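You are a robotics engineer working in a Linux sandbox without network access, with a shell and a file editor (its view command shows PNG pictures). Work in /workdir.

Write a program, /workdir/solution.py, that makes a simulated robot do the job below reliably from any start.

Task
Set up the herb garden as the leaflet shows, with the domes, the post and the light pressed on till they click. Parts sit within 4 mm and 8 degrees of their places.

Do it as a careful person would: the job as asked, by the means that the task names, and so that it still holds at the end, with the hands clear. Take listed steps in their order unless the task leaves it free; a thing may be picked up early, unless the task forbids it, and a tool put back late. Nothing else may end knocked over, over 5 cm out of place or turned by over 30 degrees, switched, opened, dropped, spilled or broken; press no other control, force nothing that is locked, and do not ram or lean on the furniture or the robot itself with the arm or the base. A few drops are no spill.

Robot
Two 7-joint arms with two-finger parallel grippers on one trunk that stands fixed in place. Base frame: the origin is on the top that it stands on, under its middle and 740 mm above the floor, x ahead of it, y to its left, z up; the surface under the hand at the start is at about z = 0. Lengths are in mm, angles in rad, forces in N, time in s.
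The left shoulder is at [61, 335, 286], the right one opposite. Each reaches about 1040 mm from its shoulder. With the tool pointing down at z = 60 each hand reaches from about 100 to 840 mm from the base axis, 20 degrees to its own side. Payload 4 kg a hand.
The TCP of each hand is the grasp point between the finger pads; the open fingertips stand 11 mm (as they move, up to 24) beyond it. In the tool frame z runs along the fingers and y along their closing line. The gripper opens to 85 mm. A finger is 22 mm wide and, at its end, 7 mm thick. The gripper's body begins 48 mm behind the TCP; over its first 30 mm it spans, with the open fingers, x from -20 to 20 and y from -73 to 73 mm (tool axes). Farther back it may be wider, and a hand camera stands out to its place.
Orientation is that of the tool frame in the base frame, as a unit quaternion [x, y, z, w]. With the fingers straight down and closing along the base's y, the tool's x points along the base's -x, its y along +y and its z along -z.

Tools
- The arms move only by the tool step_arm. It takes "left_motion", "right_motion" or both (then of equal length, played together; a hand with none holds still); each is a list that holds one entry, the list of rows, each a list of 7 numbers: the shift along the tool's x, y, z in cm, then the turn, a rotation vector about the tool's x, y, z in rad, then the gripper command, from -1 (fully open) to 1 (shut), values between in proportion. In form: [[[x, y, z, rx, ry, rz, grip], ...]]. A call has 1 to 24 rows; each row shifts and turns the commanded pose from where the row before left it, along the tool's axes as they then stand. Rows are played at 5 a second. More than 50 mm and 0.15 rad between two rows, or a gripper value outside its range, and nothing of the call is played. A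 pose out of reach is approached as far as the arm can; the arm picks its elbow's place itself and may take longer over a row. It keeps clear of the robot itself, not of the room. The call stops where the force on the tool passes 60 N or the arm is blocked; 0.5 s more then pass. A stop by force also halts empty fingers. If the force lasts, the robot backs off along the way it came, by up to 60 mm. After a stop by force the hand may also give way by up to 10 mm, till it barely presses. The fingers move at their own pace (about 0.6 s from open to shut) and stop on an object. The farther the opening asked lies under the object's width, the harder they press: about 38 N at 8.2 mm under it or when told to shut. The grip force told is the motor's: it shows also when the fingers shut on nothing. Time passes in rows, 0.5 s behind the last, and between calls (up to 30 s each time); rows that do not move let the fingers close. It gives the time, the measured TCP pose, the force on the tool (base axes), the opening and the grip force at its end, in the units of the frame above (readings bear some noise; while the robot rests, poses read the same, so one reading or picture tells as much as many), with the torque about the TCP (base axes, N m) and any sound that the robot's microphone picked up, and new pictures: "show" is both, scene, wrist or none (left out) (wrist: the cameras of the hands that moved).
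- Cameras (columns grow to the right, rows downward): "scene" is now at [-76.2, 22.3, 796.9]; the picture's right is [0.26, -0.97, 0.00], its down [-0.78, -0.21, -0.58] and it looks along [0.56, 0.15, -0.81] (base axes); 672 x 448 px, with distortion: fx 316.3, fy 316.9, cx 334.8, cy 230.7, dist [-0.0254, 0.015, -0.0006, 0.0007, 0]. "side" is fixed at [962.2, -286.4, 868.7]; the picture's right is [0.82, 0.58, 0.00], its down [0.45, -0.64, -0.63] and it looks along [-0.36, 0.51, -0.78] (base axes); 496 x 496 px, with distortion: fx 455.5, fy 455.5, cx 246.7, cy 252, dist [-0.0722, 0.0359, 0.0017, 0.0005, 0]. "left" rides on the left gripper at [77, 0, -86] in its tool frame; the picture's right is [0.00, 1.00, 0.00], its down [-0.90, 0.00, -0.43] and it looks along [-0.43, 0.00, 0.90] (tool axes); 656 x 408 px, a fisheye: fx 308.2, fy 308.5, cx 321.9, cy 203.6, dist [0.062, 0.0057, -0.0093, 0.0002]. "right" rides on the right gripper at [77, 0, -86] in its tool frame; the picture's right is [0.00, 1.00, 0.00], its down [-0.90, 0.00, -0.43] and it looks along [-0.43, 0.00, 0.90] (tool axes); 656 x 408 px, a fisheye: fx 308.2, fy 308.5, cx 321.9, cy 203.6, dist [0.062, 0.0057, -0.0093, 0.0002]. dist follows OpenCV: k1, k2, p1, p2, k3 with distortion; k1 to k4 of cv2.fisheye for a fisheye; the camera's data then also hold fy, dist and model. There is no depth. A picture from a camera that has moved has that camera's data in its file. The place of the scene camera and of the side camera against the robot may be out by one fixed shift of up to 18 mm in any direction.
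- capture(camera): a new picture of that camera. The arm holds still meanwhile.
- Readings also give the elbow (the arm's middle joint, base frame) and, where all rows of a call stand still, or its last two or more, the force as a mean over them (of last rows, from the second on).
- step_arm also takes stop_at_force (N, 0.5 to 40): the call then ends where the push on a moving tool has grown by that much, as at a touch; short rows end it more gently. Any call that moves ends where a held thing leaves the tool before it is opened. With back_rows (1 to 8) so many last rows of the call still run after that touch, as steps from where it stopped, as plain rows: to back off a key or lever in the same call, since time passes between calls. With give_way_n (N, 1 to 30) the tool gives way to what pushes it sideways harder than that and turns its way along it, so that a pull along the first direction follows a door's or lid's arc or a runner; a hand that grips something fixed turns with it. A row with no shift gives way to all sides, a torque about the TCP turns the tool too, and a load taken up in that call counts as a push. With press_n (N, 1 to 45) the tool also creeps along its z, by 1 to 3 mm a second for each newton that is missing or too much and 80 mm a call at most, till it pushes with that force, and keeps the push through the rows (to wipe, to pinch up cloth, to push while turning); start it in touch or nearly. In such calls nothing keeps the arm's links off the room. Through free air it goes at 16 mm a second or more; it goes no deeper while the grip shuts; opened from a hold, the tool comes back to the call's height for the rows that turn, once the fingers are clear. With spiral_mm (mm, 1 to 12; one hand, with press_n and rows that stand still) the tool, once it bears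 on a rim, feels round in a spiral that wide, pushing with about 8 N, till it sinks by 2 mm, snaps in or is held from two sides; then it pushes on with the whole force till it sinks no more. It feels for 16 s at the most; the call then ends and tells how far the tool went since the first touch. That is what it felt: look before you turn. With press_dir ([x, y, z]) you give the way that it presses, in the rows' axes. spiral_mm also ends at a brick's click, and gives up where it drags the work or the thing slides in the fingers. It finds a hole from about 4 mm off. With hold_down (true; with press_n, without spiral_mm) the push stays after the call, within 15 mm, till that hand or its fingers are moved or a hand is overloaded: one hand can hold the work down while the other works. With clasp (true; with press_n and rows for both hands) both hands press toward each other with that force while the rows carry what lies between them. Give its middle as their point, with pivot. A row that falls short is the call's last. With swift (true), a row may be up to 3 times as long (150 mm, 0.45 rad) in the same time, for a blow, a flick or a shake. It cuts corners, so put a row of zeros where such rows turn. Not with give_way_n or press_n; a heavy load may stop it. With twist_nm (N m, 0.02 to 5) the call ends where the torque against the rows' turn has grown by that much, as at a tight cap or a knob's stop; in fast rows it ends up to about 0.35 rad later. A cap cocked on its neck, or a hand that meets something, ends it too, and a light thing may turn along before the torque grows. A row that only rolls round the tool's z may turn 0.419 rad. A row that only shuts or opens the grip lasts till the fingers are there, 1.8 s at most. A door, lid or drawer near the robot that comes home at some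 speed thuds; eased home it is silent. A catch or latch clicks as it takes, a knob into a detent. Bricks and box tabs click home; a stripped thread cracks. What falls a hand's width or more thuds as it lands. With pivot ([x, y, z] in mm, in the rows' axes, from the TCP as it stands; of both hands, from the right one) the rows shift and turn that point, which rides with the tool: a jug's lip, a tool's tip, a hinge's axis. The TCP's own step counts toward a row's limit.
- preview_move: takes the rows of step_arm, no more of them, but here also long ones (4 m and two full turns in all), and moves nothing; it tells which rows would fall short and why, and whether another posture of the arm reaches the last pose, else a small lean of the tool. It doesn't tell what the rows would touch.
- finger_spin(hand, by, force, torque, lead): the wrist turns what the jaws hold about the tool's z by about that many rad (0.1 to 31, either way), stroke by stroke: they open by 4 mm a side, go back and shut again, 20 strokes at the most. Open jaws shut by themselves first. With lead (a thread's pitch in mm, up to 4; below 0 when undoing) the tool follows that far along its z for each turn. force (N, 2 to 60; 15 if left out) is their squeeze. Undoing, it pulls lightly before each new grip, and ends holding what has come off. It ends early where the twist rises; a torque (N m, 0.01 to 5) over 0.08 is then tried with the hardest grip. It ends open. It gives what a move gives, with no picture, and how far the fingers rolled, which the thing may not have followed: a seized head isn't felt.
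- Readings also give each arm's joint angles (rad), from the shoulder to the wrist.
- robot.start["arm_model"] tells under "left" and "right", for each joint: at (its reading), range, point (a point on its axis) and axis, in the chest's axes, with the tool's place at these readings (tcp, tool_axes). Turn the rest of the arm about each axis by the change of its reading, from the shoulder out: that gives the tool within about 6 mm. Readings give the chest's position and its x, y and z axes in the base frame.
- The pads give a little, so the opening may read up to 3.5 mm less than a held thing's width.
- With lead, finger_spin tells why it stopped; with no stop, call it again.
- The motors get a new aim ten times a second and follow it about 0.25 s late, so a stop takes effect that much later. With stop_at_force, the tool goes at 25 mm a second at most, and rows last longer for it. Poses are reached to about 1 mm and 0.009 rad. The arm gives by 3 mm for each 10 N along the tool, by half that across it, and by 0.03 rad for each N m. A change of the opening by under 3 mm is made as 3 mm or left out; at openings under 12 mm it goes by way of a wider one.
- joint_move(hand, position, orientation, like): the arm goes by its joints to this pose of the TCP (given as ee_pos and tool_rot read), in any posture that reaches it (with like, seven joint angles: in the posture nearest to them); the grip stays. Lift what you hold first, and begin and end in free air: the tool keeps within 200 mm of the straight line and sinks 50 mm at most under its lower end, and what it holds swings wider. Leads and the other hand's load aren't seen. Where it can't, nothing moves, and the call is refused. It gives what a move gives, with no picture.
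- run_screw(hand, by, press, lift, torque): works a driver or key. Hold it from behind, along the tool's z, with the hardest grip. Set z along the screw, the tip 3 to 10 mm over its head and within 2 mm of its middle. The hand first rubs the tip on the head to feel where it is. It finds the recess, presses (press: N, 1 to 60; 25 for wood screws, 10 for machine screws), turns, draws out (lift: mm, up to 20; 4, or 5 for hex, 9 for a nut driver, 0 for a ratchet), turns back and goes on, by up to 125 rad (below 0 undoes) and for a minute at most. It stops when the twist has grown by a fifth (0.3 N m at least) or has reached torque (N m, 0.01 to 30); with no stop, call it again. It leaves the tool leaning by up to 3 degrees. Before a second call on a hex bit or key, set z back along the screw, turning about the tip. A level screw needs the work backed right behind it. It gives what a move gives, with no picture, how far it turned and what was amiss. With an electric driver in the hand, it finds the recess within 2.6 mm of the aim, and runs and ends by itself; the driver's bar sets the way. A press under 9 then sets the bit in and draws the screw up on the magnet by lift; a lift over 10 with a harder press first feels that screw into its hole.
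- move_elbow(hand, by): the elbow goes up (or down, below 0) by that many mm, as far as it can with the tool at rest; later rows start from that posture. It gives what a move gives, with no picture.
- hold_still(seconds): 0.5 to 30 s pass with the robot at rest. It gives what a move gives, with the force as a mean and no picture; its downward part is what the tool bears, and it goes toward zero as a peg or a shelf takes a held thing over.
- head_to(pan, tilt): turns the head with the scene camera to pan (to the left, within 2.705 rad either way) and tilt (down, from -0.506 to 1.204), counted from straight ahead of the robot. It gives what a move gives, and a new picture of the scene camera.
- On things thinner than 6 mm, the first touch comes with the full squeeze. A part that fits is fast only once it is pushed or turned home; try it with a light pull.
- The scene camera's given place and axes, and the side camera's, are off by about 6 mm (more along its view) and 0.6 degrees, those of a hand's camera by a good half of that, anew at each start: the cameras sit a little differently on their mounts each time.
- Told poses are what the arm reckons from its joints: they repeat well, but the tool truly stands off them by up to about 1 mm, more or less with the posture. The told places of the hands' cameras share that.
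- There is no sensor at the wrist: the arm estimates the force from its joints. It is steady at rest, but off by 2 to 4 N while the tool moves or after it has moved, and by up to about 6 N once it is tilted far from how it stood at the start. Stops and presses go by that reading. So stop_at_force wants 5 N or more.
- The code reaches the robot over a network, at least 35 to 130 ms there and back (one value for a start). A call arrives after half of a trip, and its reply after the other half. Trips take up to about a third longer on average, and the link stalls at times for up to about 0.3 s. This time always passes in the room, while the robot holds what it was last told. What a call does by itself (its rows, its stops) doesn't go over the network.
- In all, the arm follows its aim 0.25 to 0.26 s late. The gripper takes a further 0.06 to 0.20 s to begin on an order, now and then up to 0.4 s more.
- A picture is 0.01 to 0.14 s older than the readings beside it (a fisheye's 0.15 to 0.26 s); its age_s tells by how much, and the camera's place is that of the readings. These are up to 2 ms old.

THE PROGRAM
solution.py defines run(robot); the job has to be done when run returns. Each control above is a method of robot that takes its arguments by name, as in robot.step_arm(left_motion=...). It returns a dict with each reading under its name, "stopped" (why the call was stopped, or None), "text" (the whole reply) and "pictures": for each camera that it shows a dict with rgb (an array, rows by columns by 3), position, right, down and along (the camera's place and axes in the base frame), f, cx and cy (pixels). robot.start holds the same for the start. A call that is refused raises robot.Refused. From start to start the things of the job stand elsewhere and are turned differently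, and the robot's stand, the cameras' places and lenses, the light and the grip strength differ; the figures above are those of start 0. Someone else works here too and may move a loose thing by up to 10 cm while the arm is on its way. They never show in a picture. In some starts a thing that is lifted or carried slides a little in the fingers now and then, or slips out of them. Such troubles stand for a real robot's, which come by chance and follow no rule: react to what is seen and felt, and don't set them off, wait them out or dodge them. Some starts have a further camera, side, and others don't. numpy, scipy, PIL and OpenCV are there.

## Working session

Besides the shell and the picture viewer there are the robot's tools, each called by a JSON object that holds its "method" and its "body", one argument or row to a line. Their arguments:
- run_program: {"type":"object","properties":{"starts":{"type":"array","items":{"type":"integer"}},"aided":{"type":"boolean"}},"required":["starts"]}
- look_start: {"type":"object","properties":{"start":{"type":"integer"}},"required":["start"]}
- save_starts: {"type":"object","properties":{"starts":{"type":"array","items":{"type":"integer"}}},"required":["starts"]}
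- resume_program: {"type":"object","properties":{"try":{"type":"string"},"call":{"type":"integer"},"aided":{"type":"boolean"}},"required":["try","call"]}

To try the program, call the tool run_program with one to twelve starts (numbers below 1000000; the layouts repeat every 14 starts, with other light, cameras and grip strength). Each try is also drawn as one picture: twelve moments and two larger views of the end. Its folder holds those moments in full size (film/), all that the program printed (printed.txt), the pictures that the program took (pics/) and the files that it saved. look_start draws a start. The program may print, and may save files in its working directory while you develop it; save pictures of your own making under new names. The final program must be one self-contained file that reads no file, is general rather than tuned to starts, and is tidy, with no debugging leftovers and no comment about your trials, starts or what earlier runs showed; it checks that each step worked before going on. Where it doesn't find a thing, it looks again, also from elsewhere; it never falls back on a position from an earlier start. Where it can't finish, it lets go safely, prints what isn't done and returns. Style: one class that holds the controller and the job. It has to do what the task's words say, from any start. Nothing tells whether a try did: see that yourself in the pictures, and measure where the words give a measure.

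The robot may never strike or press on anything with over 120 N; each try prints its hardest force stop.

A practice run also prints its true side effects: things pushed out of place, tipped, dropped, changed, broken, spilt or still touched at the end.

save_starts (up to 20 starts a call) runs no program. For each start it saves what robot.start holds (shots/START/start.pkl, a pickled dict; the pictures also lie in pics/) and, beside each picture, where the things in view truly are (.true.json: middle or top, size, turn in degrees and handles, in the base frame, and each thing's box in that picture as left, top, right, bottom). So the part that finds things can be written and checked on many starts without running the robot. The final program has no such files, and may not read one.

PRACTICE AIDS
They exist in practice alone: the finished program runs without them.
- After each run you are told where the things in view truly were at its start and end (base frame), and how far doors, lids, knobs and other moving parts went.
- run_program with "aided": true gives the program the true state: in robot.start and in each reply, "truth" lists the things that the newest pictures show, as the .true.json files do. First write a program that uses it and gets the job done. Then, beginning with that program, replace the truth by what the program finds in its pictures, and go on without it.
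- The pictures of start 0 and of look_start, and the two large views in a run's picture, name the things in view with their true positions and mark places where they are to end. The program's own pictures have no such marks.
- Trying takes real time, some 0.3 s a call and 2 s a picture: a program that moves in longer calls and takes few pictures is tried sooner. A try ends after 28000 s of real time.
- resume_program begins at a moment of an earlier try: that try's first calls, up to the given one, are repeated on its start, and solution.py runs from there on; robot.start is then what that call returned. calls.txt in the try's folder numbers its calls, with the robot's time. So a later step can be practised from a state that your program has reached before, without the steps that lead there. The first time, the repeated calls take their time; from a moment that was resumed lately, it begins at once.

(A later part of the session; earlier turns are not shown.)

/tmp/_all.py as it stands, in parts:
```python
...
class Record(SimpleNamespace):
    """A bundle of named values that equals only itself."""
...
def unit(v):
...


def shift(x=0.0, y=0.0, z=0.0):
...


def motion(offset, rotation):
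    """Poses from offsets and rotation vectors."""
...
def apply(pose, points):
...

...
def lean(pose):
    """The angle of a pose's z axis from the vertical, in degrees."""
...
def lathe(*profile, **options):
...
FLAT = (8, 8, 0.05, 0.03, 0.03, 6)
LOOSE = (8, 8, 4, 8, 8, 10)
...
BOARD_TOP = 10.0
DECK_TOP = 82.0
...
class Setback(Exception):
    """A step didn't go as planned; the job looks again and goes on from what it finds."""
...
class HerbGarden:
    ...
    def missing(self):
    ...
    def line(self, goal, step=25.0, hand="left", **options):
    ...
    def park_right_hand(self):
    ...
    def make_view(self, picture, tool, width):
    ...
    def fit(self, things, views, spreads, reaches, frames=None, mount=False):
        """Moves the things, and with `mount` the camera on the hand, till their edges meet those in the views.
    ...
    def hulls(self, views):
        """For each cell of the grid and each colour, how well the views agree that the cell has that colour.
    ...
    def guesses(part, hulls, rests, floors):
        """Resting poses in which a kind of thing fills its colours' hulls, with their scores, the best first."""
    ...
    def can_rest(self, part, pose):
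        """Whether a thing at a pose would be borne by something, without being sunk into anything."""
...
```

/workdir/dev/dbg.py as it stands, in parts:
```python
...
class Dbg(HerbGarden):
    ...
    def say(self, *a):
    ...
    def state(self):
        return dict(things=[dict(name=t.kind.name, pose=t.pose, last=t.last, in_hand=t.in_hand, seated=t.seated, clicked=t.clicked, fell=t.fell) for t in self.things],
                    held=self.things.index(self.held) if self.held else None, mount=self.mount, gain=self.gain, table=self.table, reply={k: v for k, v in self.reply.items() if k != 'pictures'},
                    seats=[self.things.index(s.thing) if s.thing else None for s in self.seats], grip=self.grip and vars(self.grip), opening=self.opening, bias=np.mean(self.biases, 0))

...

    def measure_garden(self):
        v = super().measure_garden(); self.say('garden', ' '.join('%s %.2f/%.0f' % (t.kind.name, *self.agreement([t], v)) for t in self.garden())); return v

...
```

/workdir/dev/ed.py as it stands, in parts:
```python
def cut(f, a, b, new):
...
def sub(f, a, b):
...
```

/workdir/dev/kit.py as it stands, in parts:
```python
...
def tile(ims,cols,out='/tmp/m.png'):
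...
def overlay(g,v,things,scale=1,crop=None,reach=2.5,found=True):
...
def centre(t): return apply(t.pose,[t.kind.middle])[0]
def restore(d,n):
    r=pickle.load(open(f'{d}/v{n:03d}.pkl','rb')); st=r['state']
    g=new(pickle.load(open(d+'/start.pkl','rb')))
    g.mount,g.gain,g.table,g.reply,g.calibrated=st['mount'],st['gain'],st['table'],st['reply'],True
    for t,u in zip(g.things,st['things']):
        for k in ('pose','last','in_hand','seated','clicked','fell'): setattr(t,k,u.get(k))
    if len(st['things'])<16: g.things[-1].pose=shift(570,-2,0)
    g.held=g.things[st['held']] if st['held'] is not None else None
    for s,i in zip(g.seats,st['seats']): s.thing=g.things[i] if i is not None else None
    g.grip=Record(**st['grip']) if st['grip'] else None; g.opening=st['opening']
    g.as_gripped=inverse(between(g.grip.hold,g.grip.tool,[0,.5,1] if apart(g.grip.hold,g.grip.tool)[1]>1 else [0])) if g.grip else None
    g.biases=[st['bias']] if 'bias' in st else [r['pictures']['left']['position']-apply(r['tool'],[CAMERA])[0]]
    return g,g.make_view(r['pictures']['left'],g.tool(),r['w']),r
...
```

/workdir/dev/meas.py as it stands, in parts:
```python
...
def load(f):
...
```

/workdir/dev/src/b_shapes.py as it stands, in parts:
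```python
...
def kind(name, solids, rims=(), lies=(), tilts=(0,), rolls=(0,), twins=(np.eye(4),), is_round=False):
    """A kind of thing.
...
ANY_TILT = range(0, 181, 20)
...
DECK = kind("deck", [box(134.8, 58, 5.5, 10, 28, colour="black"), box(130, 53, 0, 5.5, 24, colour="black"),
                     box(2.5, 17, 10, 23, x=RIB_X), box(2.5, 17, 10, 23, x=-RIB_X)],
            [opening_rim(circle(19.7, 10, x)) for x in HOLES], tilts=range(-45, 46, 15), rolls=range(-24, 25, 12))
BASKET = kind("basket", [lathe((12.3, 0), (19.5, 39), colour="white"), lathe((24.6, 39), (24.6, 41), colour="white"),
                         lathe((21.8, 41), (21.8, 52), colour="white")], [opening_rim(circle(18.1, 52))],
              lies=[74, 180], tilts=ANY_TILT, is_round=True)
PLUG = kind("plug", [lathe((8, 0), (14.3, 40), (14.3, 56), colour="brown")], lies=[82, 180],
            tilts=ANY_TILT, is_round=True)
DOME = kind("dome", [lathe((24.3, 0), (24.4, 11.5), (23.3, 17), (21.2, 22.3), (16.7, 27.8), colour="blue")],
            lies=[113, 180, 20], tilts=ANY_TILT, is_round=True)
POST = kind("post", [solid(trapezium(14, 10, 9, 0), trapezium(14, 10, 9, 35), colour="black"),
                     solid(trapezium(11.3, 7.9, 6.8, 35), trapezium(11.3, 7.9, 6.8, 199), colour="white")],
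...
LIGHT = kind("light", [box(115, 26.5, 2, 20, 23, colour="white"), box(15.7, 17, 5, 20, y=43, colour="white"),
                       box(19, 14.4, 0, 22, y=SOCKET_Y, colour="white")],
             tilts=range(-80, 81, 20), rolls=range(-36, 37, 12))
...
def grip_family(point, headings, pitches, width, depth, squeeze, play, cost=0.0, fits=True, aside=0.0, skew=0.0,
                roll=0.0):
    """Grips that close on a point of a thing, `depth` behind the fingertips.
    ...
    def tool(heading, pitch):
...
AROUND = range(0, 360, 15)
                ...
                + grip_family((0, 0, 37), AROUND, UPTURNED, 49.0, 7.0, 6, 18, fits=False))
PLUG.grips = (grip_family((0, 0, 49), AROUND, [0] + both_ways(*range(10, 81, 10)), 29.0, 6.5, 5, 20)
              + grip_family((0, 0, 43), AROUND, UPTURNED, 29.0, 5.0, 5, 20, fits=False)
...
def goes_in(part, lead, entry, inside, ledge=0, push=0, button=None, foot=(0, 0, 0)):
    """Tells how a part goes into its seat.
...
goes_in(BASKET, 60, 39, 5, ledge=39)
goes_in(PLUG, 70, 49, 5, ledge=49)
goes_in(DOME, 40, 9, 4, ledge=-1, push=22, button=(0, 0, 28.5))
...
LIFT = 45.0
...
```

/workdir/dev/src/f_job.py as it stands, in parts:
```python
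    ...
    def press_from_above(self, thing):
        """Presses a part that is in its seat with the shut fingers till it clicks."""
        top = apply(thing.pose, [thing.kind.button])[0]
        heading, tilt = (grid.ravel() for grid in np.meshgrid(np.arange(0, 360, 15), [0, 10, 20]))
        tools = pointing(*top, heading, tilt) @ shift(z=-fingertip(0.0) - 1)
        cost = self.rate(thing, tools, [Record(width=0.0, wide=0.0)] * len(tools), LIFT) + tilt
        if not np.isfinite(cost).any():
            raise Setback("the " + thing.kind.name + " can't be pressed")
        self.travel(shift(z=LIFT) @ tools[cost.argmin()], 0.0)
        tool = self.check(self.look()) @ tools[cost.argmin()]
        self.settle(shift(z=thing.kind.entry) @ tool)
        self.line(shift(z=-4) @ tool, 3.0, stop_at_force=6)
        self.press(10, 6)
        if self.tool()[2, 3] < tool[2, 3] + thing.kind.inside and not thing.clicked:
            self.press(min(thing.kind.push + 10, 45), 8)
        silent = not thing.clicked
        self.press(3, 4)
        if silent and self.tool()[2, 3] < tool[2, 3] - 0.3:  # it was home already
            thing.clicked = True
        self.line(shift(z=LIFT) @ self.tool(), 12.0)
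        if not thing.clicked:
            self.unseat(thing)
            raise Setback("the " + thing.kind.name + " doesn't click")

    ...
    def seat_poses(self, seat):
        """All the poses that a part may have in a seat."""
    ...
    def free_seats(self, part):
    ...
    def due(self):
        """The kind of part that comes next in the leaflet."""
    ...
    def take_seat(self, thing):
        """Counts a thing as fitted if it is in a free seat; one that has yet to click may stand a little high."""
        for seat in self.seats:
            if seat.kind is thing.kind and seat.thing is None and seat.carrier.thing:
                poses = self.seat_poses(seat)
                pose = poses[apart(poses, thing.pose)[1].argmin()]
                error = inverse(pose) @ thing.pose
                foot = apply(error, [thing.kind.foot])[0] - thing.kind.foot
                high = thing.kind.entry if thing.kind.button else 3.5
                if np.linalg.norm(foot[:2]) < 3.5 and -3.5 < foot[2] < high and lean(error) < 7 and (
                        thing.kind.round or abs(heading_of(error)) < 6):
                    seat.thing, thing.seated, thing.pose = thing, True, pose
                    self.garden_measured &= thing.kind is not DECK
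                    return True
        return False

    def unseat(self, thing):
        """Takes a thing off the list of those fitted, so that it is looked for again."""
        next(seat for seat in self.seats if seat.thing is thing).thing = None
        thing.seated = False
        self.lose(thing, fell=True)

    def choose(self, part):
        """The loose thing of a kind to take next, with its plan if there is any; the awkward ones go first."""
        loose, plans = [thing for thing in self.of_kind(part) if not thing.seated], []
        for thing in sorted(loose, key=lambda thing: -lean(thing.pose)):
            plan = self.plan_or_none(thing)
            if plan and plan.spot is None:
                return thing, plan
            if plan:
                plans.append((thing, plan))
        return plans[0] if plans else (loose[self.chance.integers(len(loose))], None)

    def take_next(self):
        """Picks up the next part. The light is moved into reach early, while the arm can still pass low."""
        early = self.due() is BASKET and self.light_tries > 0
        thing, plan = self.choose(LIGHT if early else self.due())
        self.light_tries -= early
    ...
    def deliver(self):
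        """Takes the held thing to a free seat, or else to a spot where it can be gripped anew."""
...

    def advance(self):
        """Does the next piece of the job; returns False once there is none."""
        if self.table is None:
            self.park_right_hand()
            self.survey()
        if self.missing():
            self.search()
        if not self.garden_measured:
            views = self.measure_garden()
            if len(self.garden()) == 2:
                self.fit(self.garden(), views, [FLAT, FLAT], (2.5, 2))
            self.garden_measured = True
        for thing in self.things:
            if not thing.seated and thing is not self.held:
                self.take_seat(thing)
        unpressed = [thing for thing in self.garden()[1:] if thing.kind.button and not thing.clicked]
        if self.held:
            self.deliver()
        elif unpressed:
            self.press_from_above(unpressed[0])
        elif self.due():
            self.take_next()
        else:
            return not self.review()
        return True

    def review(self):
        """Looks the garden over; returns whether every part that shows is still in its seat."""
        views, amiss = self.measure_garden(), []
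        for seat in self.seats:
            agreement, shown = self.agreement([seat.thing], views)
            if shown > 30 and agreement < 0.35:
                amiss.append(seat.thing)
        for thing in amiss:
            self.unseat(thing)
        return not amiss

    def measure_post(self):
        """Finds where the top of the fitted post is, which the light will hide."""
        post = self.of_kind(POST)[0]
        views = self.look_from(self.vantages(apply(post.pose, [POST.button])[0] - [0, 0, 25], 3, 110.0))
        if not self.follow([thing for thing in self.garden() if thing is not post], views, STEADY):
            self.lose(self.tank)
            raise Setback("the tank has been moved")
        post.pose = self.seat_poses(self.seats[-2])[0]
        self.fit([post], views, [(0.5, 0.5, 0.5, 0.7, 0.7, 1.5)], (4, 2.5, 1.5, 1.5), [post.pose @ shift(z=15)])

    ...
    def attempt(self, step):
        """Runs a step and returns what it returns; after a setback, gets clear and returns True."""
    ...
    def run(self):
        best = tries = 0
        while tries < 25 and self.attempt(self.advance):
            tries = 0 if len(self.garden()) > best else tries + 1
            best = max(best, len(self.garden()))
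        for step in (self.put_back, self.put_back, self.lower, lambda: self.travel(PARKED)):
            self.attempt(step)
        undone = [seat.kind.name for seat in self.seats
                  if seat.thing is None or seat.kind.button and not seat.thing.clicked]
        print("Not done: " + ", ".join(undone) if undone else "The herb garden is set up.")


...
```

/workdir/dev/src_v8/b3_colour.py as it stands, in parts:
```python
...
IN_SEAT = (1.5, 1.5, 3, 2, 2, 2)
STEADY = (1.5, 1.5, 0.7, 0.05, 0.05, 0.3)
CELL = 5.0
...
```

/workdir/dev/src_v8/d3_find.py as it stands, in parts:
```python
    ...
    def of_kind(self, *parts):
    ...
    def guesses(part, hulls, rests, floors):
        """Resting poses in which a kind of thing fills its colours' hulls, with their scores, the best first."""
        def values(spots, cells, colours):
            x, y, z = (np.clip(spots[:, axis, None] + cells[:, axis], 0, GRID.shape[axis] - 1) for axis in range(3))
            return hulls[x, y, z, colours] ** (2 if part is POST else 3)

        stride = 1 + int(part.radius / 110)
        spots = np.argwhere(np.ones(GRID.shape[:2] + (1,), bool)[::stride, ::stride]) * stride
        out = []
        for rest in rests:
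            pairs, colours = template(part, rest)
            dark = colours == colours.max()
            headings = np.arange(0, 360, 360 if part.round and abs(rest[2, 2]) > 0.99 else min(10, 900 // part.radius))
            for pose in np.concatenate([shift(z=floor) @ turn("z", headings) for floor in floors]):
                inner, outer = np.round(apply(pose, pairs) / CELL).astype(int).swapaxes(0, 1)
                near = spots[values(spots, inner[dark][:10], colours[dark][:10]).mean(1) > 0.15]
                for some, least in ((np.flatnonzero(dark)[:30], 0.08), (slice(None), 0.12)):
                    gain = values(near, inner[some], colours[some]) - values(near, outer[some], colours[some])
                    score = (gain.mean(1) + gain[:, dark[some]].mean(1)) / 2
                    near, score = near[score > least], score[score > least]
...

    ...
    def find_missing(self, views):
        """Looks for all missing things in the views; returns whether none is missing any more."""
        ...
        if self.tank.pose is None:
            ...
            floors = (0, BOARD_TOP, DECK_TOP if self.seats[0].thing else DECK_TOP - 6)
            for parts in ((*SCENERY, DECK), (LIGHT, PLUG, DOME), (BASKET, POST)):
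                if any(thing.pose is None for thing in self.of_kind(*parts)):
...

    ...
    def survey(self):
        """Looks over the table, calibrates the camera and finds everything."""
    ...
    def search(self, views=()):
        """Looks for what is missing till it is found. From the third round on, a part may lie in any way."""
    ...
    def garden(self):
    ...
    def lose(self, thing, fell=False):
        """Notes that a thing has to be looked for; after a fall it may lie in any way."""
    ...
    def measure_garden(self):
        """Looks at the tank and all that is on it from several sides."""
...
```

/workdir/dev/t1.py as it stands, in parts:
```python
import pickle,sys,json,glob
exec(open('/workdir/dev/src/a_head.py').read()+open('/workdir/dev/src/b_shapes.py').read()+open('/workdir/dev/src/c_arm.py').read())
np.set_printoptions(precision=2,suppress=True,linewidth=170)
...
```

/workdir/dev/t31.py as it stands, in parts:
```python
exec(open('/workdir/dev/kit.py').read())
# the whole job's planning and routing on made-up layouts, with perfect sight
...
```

```bash
cd /workdir; cp -r dev/src dev/src_v9; python - <<'E'
exec(open('dev/ed.py').read())
sub('b_shapes.py','''POST = kind("post",''','''POD = kind("pod", BASKET.solids[:2] + [lathe((24.3, 41), *((r, z + 43) for r, z in DOME_PROFILE[1:]), colour="blue")],
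           lies=[74, 90], tilts=ANY_TILT, is_round=True)
POST = kind("post",''')
sub('b_shapes.py','''DOME = kind("dome", [lathe((24.3, 0), (24.4, 11.5), (23.3, 17), (21.2, 22.3), (16.7, 27.8), colour="blue")],
            lies=[113, 180, 20], tilts=ANY_TILT, is_round=True)
''','''DOME_PROFILE = (24.3, 0), (24.4, 11.5), (23.3, 17), (21.2, 22.3), (16.7, 27.8)
DOME = kind("dome", [lathe(*DOME_PROFILE, colour="blue")], lies=[113, 180, 20], tilts=ANY_TILT, is_round=True)
''')
sub('b_shapes.py','''PLUG.grips = (''','''POD.grips = grip_family((0, 0, 48.5), AROUND, [0, 10, -10], 49.0, 4.0, 6, 18) + [
    grip for grip in BASKET.grips if grip.width == 49.0]
PLUG.grips = (''')
sub('b_shapes.py','''goes_in(PLUG,''','''goes_in(POD, 60, 39, 5, ledge=39)
goes_in(PLUG,''')
sub('d3_find.py','(LIGHT, PLUG, DOME), (BASKET, POST))','(LIGHT, POD, PLUG, DOME), (BASKET, POST))')
sub('f_job.py','self.garden_measured &= thing.kind is not DECK','self.garden_measured &= thing.kind not in (DECK, DOME, POD, LIGHT)')
cut('f_job.py','    def unseat(self, thing):','    def choose(self','''    def unseat(self, thing):
        """Takes a thing and what it carries off the list of those fitted, so that they are looked for again.

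        A basket with its dome clicked on counts from then on as a single thing, a pod.
        """
        seat = next(seat for seat in self.seats if seat.thing is thing)
        if thing.kind is DOME and thing.clicked:
            return self.unseat(seat.carrier.thing)
        carried = [other for other in self.seats if other.carrier is seat and other.thing]
        if any(other.kind is DOME and other.thing.clicked for other in carried):
            seat.kind = thing.kind = POD
        for other in carried:
            if thing.kind is POD:
                self.seats.remove(other)
                self.things.remove(other.thing)
            else:
                self.unseat(other.thing)
        seat.thing, thing.seated = None, False
        self.lose(thing, fell=True)

''')
cut('f_job.py','    def advance(self):','    def measure_post(self','''    def advance(self):
        """Does the next piece of the job; returns False once there is none."""
        if self.table is None:
            self.park_right_hand()
            self.survey()
        if self.missing():
            self.search()
        for thing in self.things:
            if not thing.seated and thing is not self.held:
                self.take_seat(thing)
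        unpressed = [thing for thing in self.garden()[1:] if thing.kind.button and not thing.clicked]
        if not self.garden_measured:
            self.review()
        elif self.held:
            self.deliver()
        elif unpressed:
            self.press_from_above(unpressed[0])
        elif self.due():
            self.take_next()
        else:
            return False
        return True

    def review(self):
        """Measures the garden, and makes sure that every part that shows is still in its seat."""
        views = self.measure_garden()
        if len(self.garden()) == 2:
            self.fit(self.garden(), views, [FLAT, FLAT], (2.5, 2))
        self.garden_measured = True
        for seat in self.seats:
            agreement, shown = self.agreement([seat.thing], views) if seat.thing else (1, 0)
            if shown > 30 and agreement < 0.35:
                self.unseat(seat.thing)
                self.garden_measured = False
                raise Setback("the " + seat.kind.name + " has left its seat")

''')
sub('f_job.py','''        self.line(shift(z=LIFT) @ self.tool(), 12.0)
        if not thing.clicked:''','''        self.line(shift(z=LIFT) @ self.tool(), 12.0)
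        self.garden_measured = False
        if not thing.clicked:''')
sub('f_job.py','''        best = tries = 0
        while tries < 25 and self.attempt(self.advance):
            tries = 0 if len(self.garden()) > best else tries + 1
            best = max(best, len(self.garden()))
''','''        fewest, tries = len(self.seats), 0
        while tries < 30 and self.attempt(self.advance):
            free = sum(seat.thing is None for seat in self.seats)
            fewest, tries = (free, 0) if free < fewest else (fewest, tries + 1)
''')
sub('/workdir/dev/dbg.py',"""    def review(self):
        r = super().review(); self.say('review', r); return r

""","")
E
cat > dev/t39.py <<'E'
exec(open('/workdir/dev/kit.py').read())
d='/workdir/runs/040_start113'
g,v,r=restore(d,103)
g0=restore(d,102)[0]
for t,u in zip(g.things,g0.things): t.pose,t.seated,t.clicked=u.pose,u.seated,u.clicked
for s,u in zip(g.seats,g0.seats): s.thing=g.things[g0.things.index(u.thing)]
b=[s for s in g.seats if s.kind is DOME][1].thing
g.unseat(b); print([t.kind.name for t in g.things],[ (s.kind.name,s.thing is not None) for s in g.seats])
def V(n):
    r=pickle.load(open(f'{d}/v{n:03d}.pkl','rb')); return g.make_view(r['pictures']['left'],r['tool'],r['w'])
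for hi in (107,119):
    views=[V(n) for n in range(103,hi)]
    pod=g.of_kind(POD)[0]; pod.pose=None
    t0=time.time(); print(g.find_missing(views),time.time()-t0)
    if pod.pose is not None:
        print(centre(pod),lean(pod.pose),g.agreement([pod],views))
        tile([overlay(g,v,[pod],300,[pod]) for v in views[:8]],4)
E
python dev/t39.py
```

```text
['tank', 'parts board', 'far board', 'deck', 'post', 'light', 'basket', 'plug', 'dome', 'basket', 'dome', 'pod', 'plug', 'leaflet'] [('deck', True), ('basket', True), ('pod', False), ('basket', True), ('plug', True), ('plug', True), ('dome', True), ('dome', True), ('post', True), ('light', True)]
False 87.05056810379028
False 95.08455920219421
```

```bash
cd /workdir; cat > dev/t39.py <<'E'
exec(open('/workdir/dev/kit.py').read())
d='/workdir/runs/040_start113'
g=restore(d,102)[0]
b=[s for s in g.seats if s.kind is DOME][1].thing
g.unseat(b)
def V(n):
    r=pickle.load(open(f'{d}/v{n:03d}.pkl','rb')); return g.make_view(r['pictures']['left'],r['tool'],r['w'])
views=[V(n) for n in range(100,107)]
pod=g.of_kind(POD)[0]
ax=unit(np.array([-22,-22,5.])); c=np.array([525,245,105.])
R=Rotation.align_vectors([ax],[[0,0,1]])[0].as_rotvec()
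pod.pose=motion(c,R)@shift(*-POD.middle)
g.fit([pod],views,[LOOSE],(10,6,3,2)); g.fit([pod],views,[LOOSE],(10,6,3,2))
print(centre(pod),lean(pod.pose),g.agreement([pod],views),[g.agreement([pod],[v]) for v in views])
tile([overlay(g,v,[pod],300,[pod]) for v in views[:8]],4)
p=pod.pose; pod.pose=None
print('rest',g.can_rest(POD,p))
t0=time.time(); H=g.hulls(views); print(time.time()-t0)
for rests,fl in ((POD.rests,(0,BOARD_TOP,DECK_TOP)),):
    t0=time.time(); G=g.guesses(POD,H,rests,fl); print(time.time()-t0,len(G))
    for i,(s,q,r) in enumerate(G):
        m=apply(q,[POD.middle])[0]
        if i<6 or np.linalg.norm(m-apply(p,[POD.middle])[0])<10 and q[:3,2]@p[:3,2]>.9: print(i,s,m,lean(q),q[:3,2]@p[:3,2],g.can_rest(POD,q))
E
python dev/t39.py | head -40
```

```text
[522.2  245.   106.71] 84.22488163696913 (np.float64(0.817156599653721), np.float64(150.87406634379357)) [(np.float64(0.7821108603473705), np.float64(35.17431498768662)), (np.float64(0.8128744832487818), np.float64(26.642447351603643)), (np.float64(0.7410020657779511), np.float64(9.921733990587992)), (np.float64(0.7380332020833451), np.float64(20.380676608169182)), (np.float64(0.7974634358337271), np.float64(24.286874698471557)), (np.float64(0.826228735794201), np.float64(34.468018707274574)), (0.0, 0.0)]
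rest True
0.6794352531433105
3.569171905517578 13094
0 0.39053315 [155.   315.   104.65] 74.0 0.7424972646238053 True
1 0.37733632 [ 70.   305.    22.65] 74.0 0.8419814490940027 False
2 0.3751109 [150.   315.   104.65] 74.0 0.7424972646238053 True
3 0.37376487 [ 75.   305.    22.65] 74.0 0.9167251915639306 False
4 0.37349746 [ 80.   310.    32.65] 74.0 0.6212954147570382 False
5 0.37319195 [ 85.   310.    32.65] 74.0 0.7424972646238053 False
```

View /tmp/m.png

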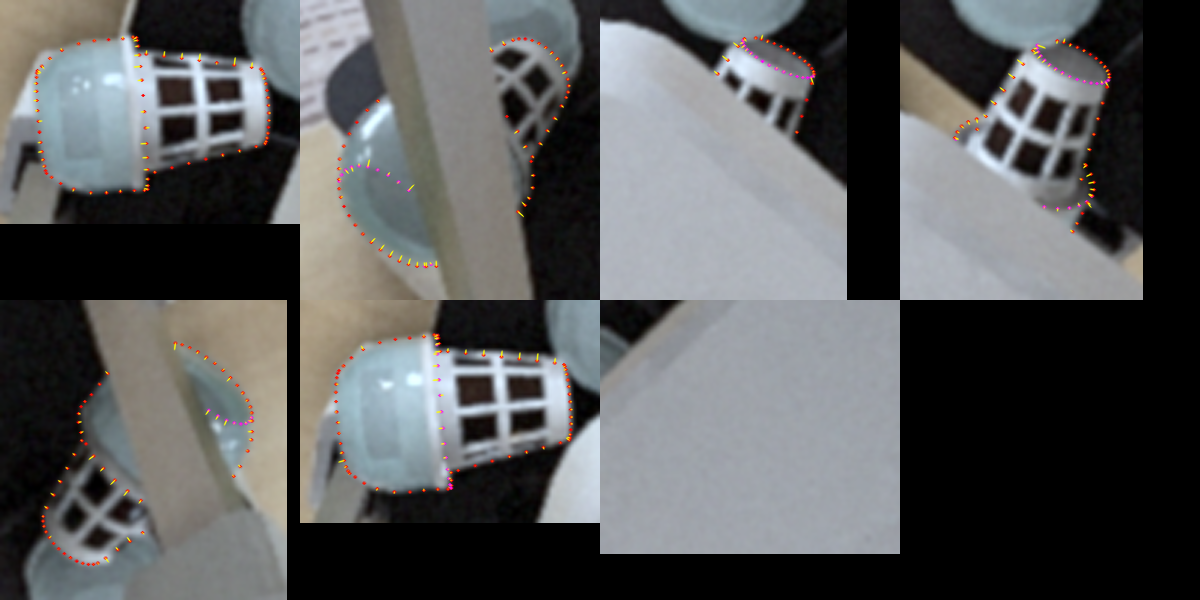

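```bash
cd /workdir; python - <<'E'
exec(open('dev/ed.py').read())
sub('d3_find.py','''            dark = colours == colours.max()
''','''            telling = colours == max(colours, key=lambda colour: list(PALETTE)[colour] != "white")
''')
sub('d3_find.py','''                near = spots[values(spots, inner[dark][:10], colours[dark][:10]).mean(1) > 0.15]
                for some, least in ((np.flatnonzero(dark)[:30], 0.08), (slice(None), 0.12)):''','''                near = spots[values(spots, inner[telling][:10], colours[telling][:10]).mean(1) > 0.15]
                for some, least in ((np.flatnonzero(telling)[:30], 0.08), (slice(None), 0.12)):''')
sub('d3_find.py','gain[:, dark[some]]','gain[:, telling[some]]')
E
grep -n dark dev/src/*.py; python dev/t39.py | head -20
cat > dev/inj_resume.py <<'E'

def _restore(g, d, name):
    st = pickle.load(open(f'{d}/{name}.pkl', 'rb')); st = st.get('state', st)
    g.mount, g.gain, g.table, g.calibrated = st['mount'], st['gain'], st['table'], True
    for t, u in zip(g.things, st['things']):
        for k in ('pose', 'last', 'in_hand', 'seated', 'clicked', 'fell'): setattr(t, k, u.get(k))
    g.held = g.things[st['held']] if st['held'] is not None else None
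    for s, i in zip(g.seats, st['seats']): s.thing = g.things[i] if i is not None else None
    g.grip = Record(**st['grip']) if st['grip'] else None; g.opening = st['opening']; g.biases = [st['bias']]
    g.reply = st['reply']
_init = Dbg.__init__
def init(self, robot):
    d = '/workdir/runs/040_start113'
    st = pickle.load(open(d + '/start.pkl', 'rb'))
    st['pictures'] = {'left': {'position': np.zeros(3)}}
    _init(self, Record(start=st)); self.robot = robot
    _restore(self, d, 'plan072'); self.light_tries = 0; self.garden_measured = False
Dbg.__init__ = init
E
dev/mk.sh dev/inj_resume.py
```

```text
[522.2  245.   106.71] 84.22488163696913 (np.float64(0.817156599653721), np.float64(150.87406634379357)) [(np.float64(0.7821108603473705), np.float64(35.17431498768662)), (np.float64(0.8128744832487818), np.float64(26.642447351603643)), (np.float64(0.7410020657779511), np.float64(9.921733990587992)), (np.float64(0.7380332020833451), np.float64(20.380676608169182)), (np.float64(0.7974634358337271), np.float64(24.286874698471557)), (np.float64(0.826228735794201), np.float64(34.468018707274574)), (0.0, 0.0)]
rest True
0.7613873481750488
2.2313599586486816 428
0 0.20842001 [500.   195.    22.65] 74.0 -0.8799522094559606 False
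1 0.20148697 [525.  215.   34.6] 89.99999999999999 0.9744709942823168 False
2 0.19904275 [495.   195.    22.65] 74.0 -0.9184793777228292 False
3 0.19548875 [485.   245.    22.65] 74.0 -0.42658695510224987 True
4 0.1938459 [480.   245.    22.65] 74.0 -0.42658695510224987 True
5 0.1907033 [525.  220.   34.6] 89.99999999999999 0.9945180186384152 False
```

{"method": "resume_program", "body": {
  "try": "040_start113",
  "call": 287
}}

```text
start 113: the program ran to its end; ended at 730 s after 174 calls; force stops 0; side effects: none; picture: runs/045_start113/film.png
truly, at the start (base frame, mm): herb garden tank middle [561.0, 208.0, 39.0], turned 103.0 degrees; grow deck middle [805.0, 265.0, 22.0], turned -95.0 degrees; grow basket middle [394.0, 325.0, 36.0], turned -95.0 degrees; peat plug middle [292.0, 293.0, 38.0], turned 104.0 degrees; grow basket middle [406.0, 214.0, 36.0], turned -74.0 degrees; peat plug middle [323.0, 202.0, 38.0], turned 179.0 degrees; grow basket middle [393.0, 111.0, 36.0], turned 179.0 degrees; peat plug middle [321.0, 112.0, 38.0], turned 179.0 degrees; grow dome middle [303.0, 362.0, 22.0], turned 119.0 degrees; grow dome middle [255.0, 204.0, 25.0], turned 179.0 degrees; grow dome middle [253.0, 114.0, 25.0], turned 179.0 degrees; lamp post middle [197.0, 205.0, 24.0], turned -1.0 degrees; grow light middle [968.0, 176.0, 21.0], turned 82.0 degrees; herb garden leaflet middle [512.0, -104.0, 133.0], turned -173.0 degrees; herb garden parts board middle [301.0, 203.0, 12.0], turned 179.0 degrees
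truly, at the end (base frame, mm): herb garden tank middle [561.0, 208.0, 39.0], turned 103.0 degrees; grow deck middle [577.0, 212.0, 84.0], turned -77.0 degrees; grow basket middle [576.0, 213.0, 69.0], turned -162.0 degrees; grow basket middle [598.0, 130.0, 69.0], turned -110.0 degrees; grow basket middle [557.0, 296.0, 69.0], turned 176.0 degrees; grow dome middle [576.0, 213.0, 101.0], turned -9.0 degrees; grow dome middle [557.0, 296.0, 101.0], turned -73.0 degrees; grow dome middle [598.0, 130.0, 101.0], turned -162.0 degrees; lamp post middle [505.0, 195.0, 150.0], turned 104.0 degrees; grow light middle [547.0, 205.0, 242.0], turned 103.0 degrees; herb garden leaflet middle [512.0, -104.0, 133.0], turned -173.0 degrees
Setback: the pod has left its seat
The herb garden is set up. | sim 730 real 218
```

```bash
cd /workdir; cut -c1-230 runs/045_start113/log.txt | head -40
```

```text
 446.6   follow v2 True agree 0.66->0.67/804 moved [-0.1  0.5 -0. ] 0.3 tank at [560.2 208.1  39. ] tilt 0.0 yaw 103.4
 446.6 garden tank 0.65/151 deck 0.87/248 basket 0.67/44 plug 0.00/0 dome 0.73/92 basket 0.65/43 plug 0.00/0 dome 0.77/88 basket 0.21/46 plug 0.00/0 dome 0.24/92
Setback: the pod has left its seat
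 473.3   follow v6 False agree 0.25->0.25/127 moved [0. 0. 0.] 0.0 pod at [575.5 211.5  78.4] tilt 0.0 yaw 103.4
 473.3 find_missing 4 views up to v6 True ['pod at [522.4 240.1 106.4] tilt 81.6 yaw -46.8']
 519.0   follow v9 True agree 0.78->0.78/720 moved [ 0.1  0.1 -0. ] 0.1 tank at [560.3 208.2  39. ] tilt 0.0 yaw 103.6
 519.0 garden tank 0.63/168 deck 0.88/283 basket 0.72/43 plug 0.00/0 dome 0.74/90 basket 0.74/44 dome 0.80/92 plug 0.00/0
 519.0 choose 1.5s cost 4.2 
 519.0 FETCH pod at [522.4 240.1 106.4] tilt 81.6 yaw -46.8 grip at [ 0.  -0.  66.1] lean 82 head -137 w 49.0
 529.2   follow v10 True agree 0.76->0.75/43 moved [0.5 0.  0. ] 1.0 pod at [522.5 240.6 106.5] tilt 81.5 yaw -47.9
 532.4   follow v11 True agree 0.74->0.74/45 moved [-0.3 -0.3  0. ] 0.3 pod at [522.4 240.2 106.5] tilt 81.5 yaw -47.6
 540.1   in hand v12 agree 0.70/46 w 49.1 [0.3 0.  0.4] [-0.3 -0.2  0. ] pod at [522.  240.5 151.1] tilt 81.6 yaw -47.3
 540.1 INSERT pod 2 lean 0 head -46
 547.1   in hand v13 agree 0.78/48 w 49.1 [-0.7  0.   0.2] [-0.6  2.   0. ] pod at [575.6 210.8 138.6] tilt 2.0 yaw 43.5
 547.1   follow v13 True agree 0.78->0.80/195 moved [-0.4  0.5 -0.2] 0.0 garden
 553.9      {'stop_at_force': 7} off [-0.6  0.   0.3] F [ 0.6 -0.5  2. ] w 49.1 stopped in row 12 (left hand): the force on the tool changed by as much as was asked; the  
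 554.9   follow v14 True agree 0.80->0.83/175 moved [-0.5  1.   0.2] 0.1 garden
 558.9   follow v15 True agree 0.76->0.80/225 moved [-0.8  0.4 -0. ] 0.1 garden
 558.9   follow v15 True agree 0.71->0.82/48 moved [-0.6 -0.1  0.8] 0.4 pod at [574.  211.9  79.2] tilt 0.4 yaw 43.4
 573.0   follow v18 True agree 0.81->0.81/798 moved [ 0.  -0.4 -0. ] 0.1 tank at [560.4 207.8  39. ] tilt 0.0 yaw 103.5
 573.0 garden tank 0.69/157 deck 0.95/273 basket 0.67/44 plug 0.00/0 dome 0.69/85 basket 0.79/47 dome 0.80/97 pod 0.74/95 plug 0.00/0
 573.0 choose 2.2s cost 30.2 spot
 573.0 FETCH post at [195.4 203.4  23.5] tilt 89.8 yaw -1.2 grip at [  0.   14.2 100.2] lean 20 head -91 w 24
 584.5   follow v19 True agree 0.70->0.74/99 moved [ 0.9  2.2 -0. ] 0.3 post at [195.9 205.7  23.5] tilt 89.8 yaw -1.5
 587.9   follow v20 True agree 0.73->0.71/90 moved [-0.2  0.3  0. ] 0.1 post at [195.7 206.   23.4] tilt 89.9 yaw -1.5
 593.4   in hand v21 agree 0.70/70 w 22.1 [0.4 0.2 0.4] [ 0.2 -0.6 -0.1] post at [194.7 205.8  66.7] tilt 90.4 yaw -1.1
 593.4 SETDOWN [810.4 236.5  10. ] 31
 604.9   in hand v22 agree 0.86/73 w 22.1 [-0.   0.3 -0. ] [-0.4  0.3  0. ] post at [809.2 235.7 154. ] tilt 0.6 yaw 30.4
 608.2   in hand v23 agree 0.82/70 w 22.1 [ 0.1 -0.1  0.2] [ 0.7  0.  -0.3] post at [810.3 236.6 118. ] tilt 0.1 yaw 31.5
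 611.2      {'stop_at_force': 5} [803.6 249.8 109.7] F [-0.3 -2.5  1.7] w 22.1  
 615.8   follow v24 True agree 0.77->0.79/98 moved [-0.4 -0.2 -0. ] 0.1 post at [810.9 235.7 109.5] tilt 0.1 yaw 30.9
 615.8 choose 0.3s cost 4.3 
 615.8 FETCH post at [810.9 235.7 109.5] tilt 0.1 yaw 30.9 grip at [ -3.8  -0.  198.4] lean 20 head -149 w 14.0
 622.9   follow v25 True agree 0.69->0.89/58 moved [ 0.6  1.5 -0. ] 0.4 post at [811.3 237.4 109.5] tilt 0.1 yaw 30.6
 626.3   follow v26 True agree 0.84->0.86/66 moved [-0.   0.1 -0. ] 0.2 post at [811.2 237.7 109.5] tilt 0.2 yaw 30.5
 634.0   in hand v27 agree 0.94/52 w 13.3 [-0.4  0.  -0. ] [0.5 0.  0.2] post at [812.9 237.4 156.2] tilt 0.2 yaw 30.1
 634.0 INSERT post 8 lean 20 head -76
 639.5   in hand v28 agree 0.73/52 w 12.7 [-0.3  0.   0.1] [-0.2 -0.1  0.4] post at [503.3 196.4 204.2] tilt 0.5 yaw 102.9
 639.5   follow v28 True agree 0.82->0.83/170 moved [ 0.3  0.9 -0.8] 0.1 garden
 644.7      {'stop_at_force': 7} off [0.3 0.8 6.7] F [0.8 0.5 1.3] w 12.7 stopped in row 9 (left hand): the force on the tool changed by as much as was asked; the c 
```

View /workdir/runs/045_start113/film.png

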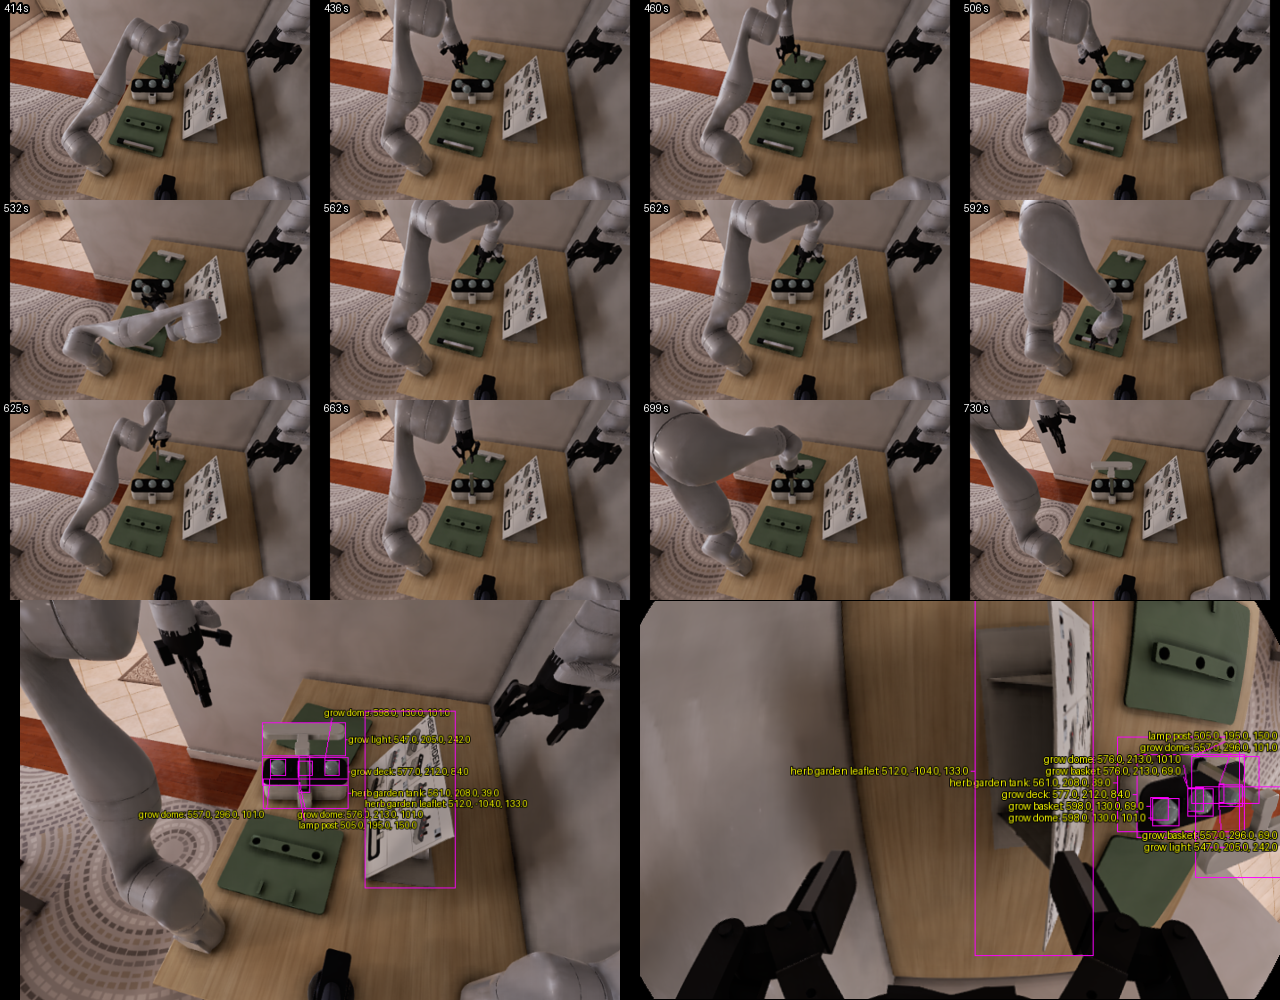

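```bash
cd /workdir; python - <<'E'
exec(open('dev/ed.py').read())
sub('f_job.py','''                    self.garden_measured &= thing.kind not in (DECK, DOME, POD, LIGHT)
''','''                    self.garden_measured &= thing.kind not in (DECK, DOME, POD, LIGHT) and self.due() is not DOME
''')
sub('f_job.py','''                raise Setback("the " + seat.kind.name + " has left its seat")
''','''                raise Setback("the " + seat.kind.name + " has left its seat")
        for seat in self.free_seats(DOME) if self.due() is DOME else ():
            basket = seat.carrier.thing
            basket.pose = self.seat_poses(seat.carrier)[0]
            self.fit([basket], views, [PLAY], (3, 2, 1.5))
''')
sub('f_job.py','''        """Measures the garden, and makes sure that every part that shows is still in its seat."""''','''        """Measures the garden and how its open baskets sit, and makes sure that no part has left its seat."""''')
sub('b3_colour.py','''STEADY = (''','''PLAY = (1.2, 1.2, 0.5, 0.03, 0.03, 0.03)
STEADY = (''')
sub('/workdir/dev/dbg.py',"""    def measure_garden(self):""","""    def review(self):
        super().review()
        if self.due() is DOME: self.say('play', [np.round((s.carrier.thing.pose - self.seat_poses(s.carrier)[0])[:3, 3], 1).tolist() for s in self.free_seats(DOME)])

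    def measure_garden(self):""")
E
dev/mk.sh
```

```text
(no output)
```

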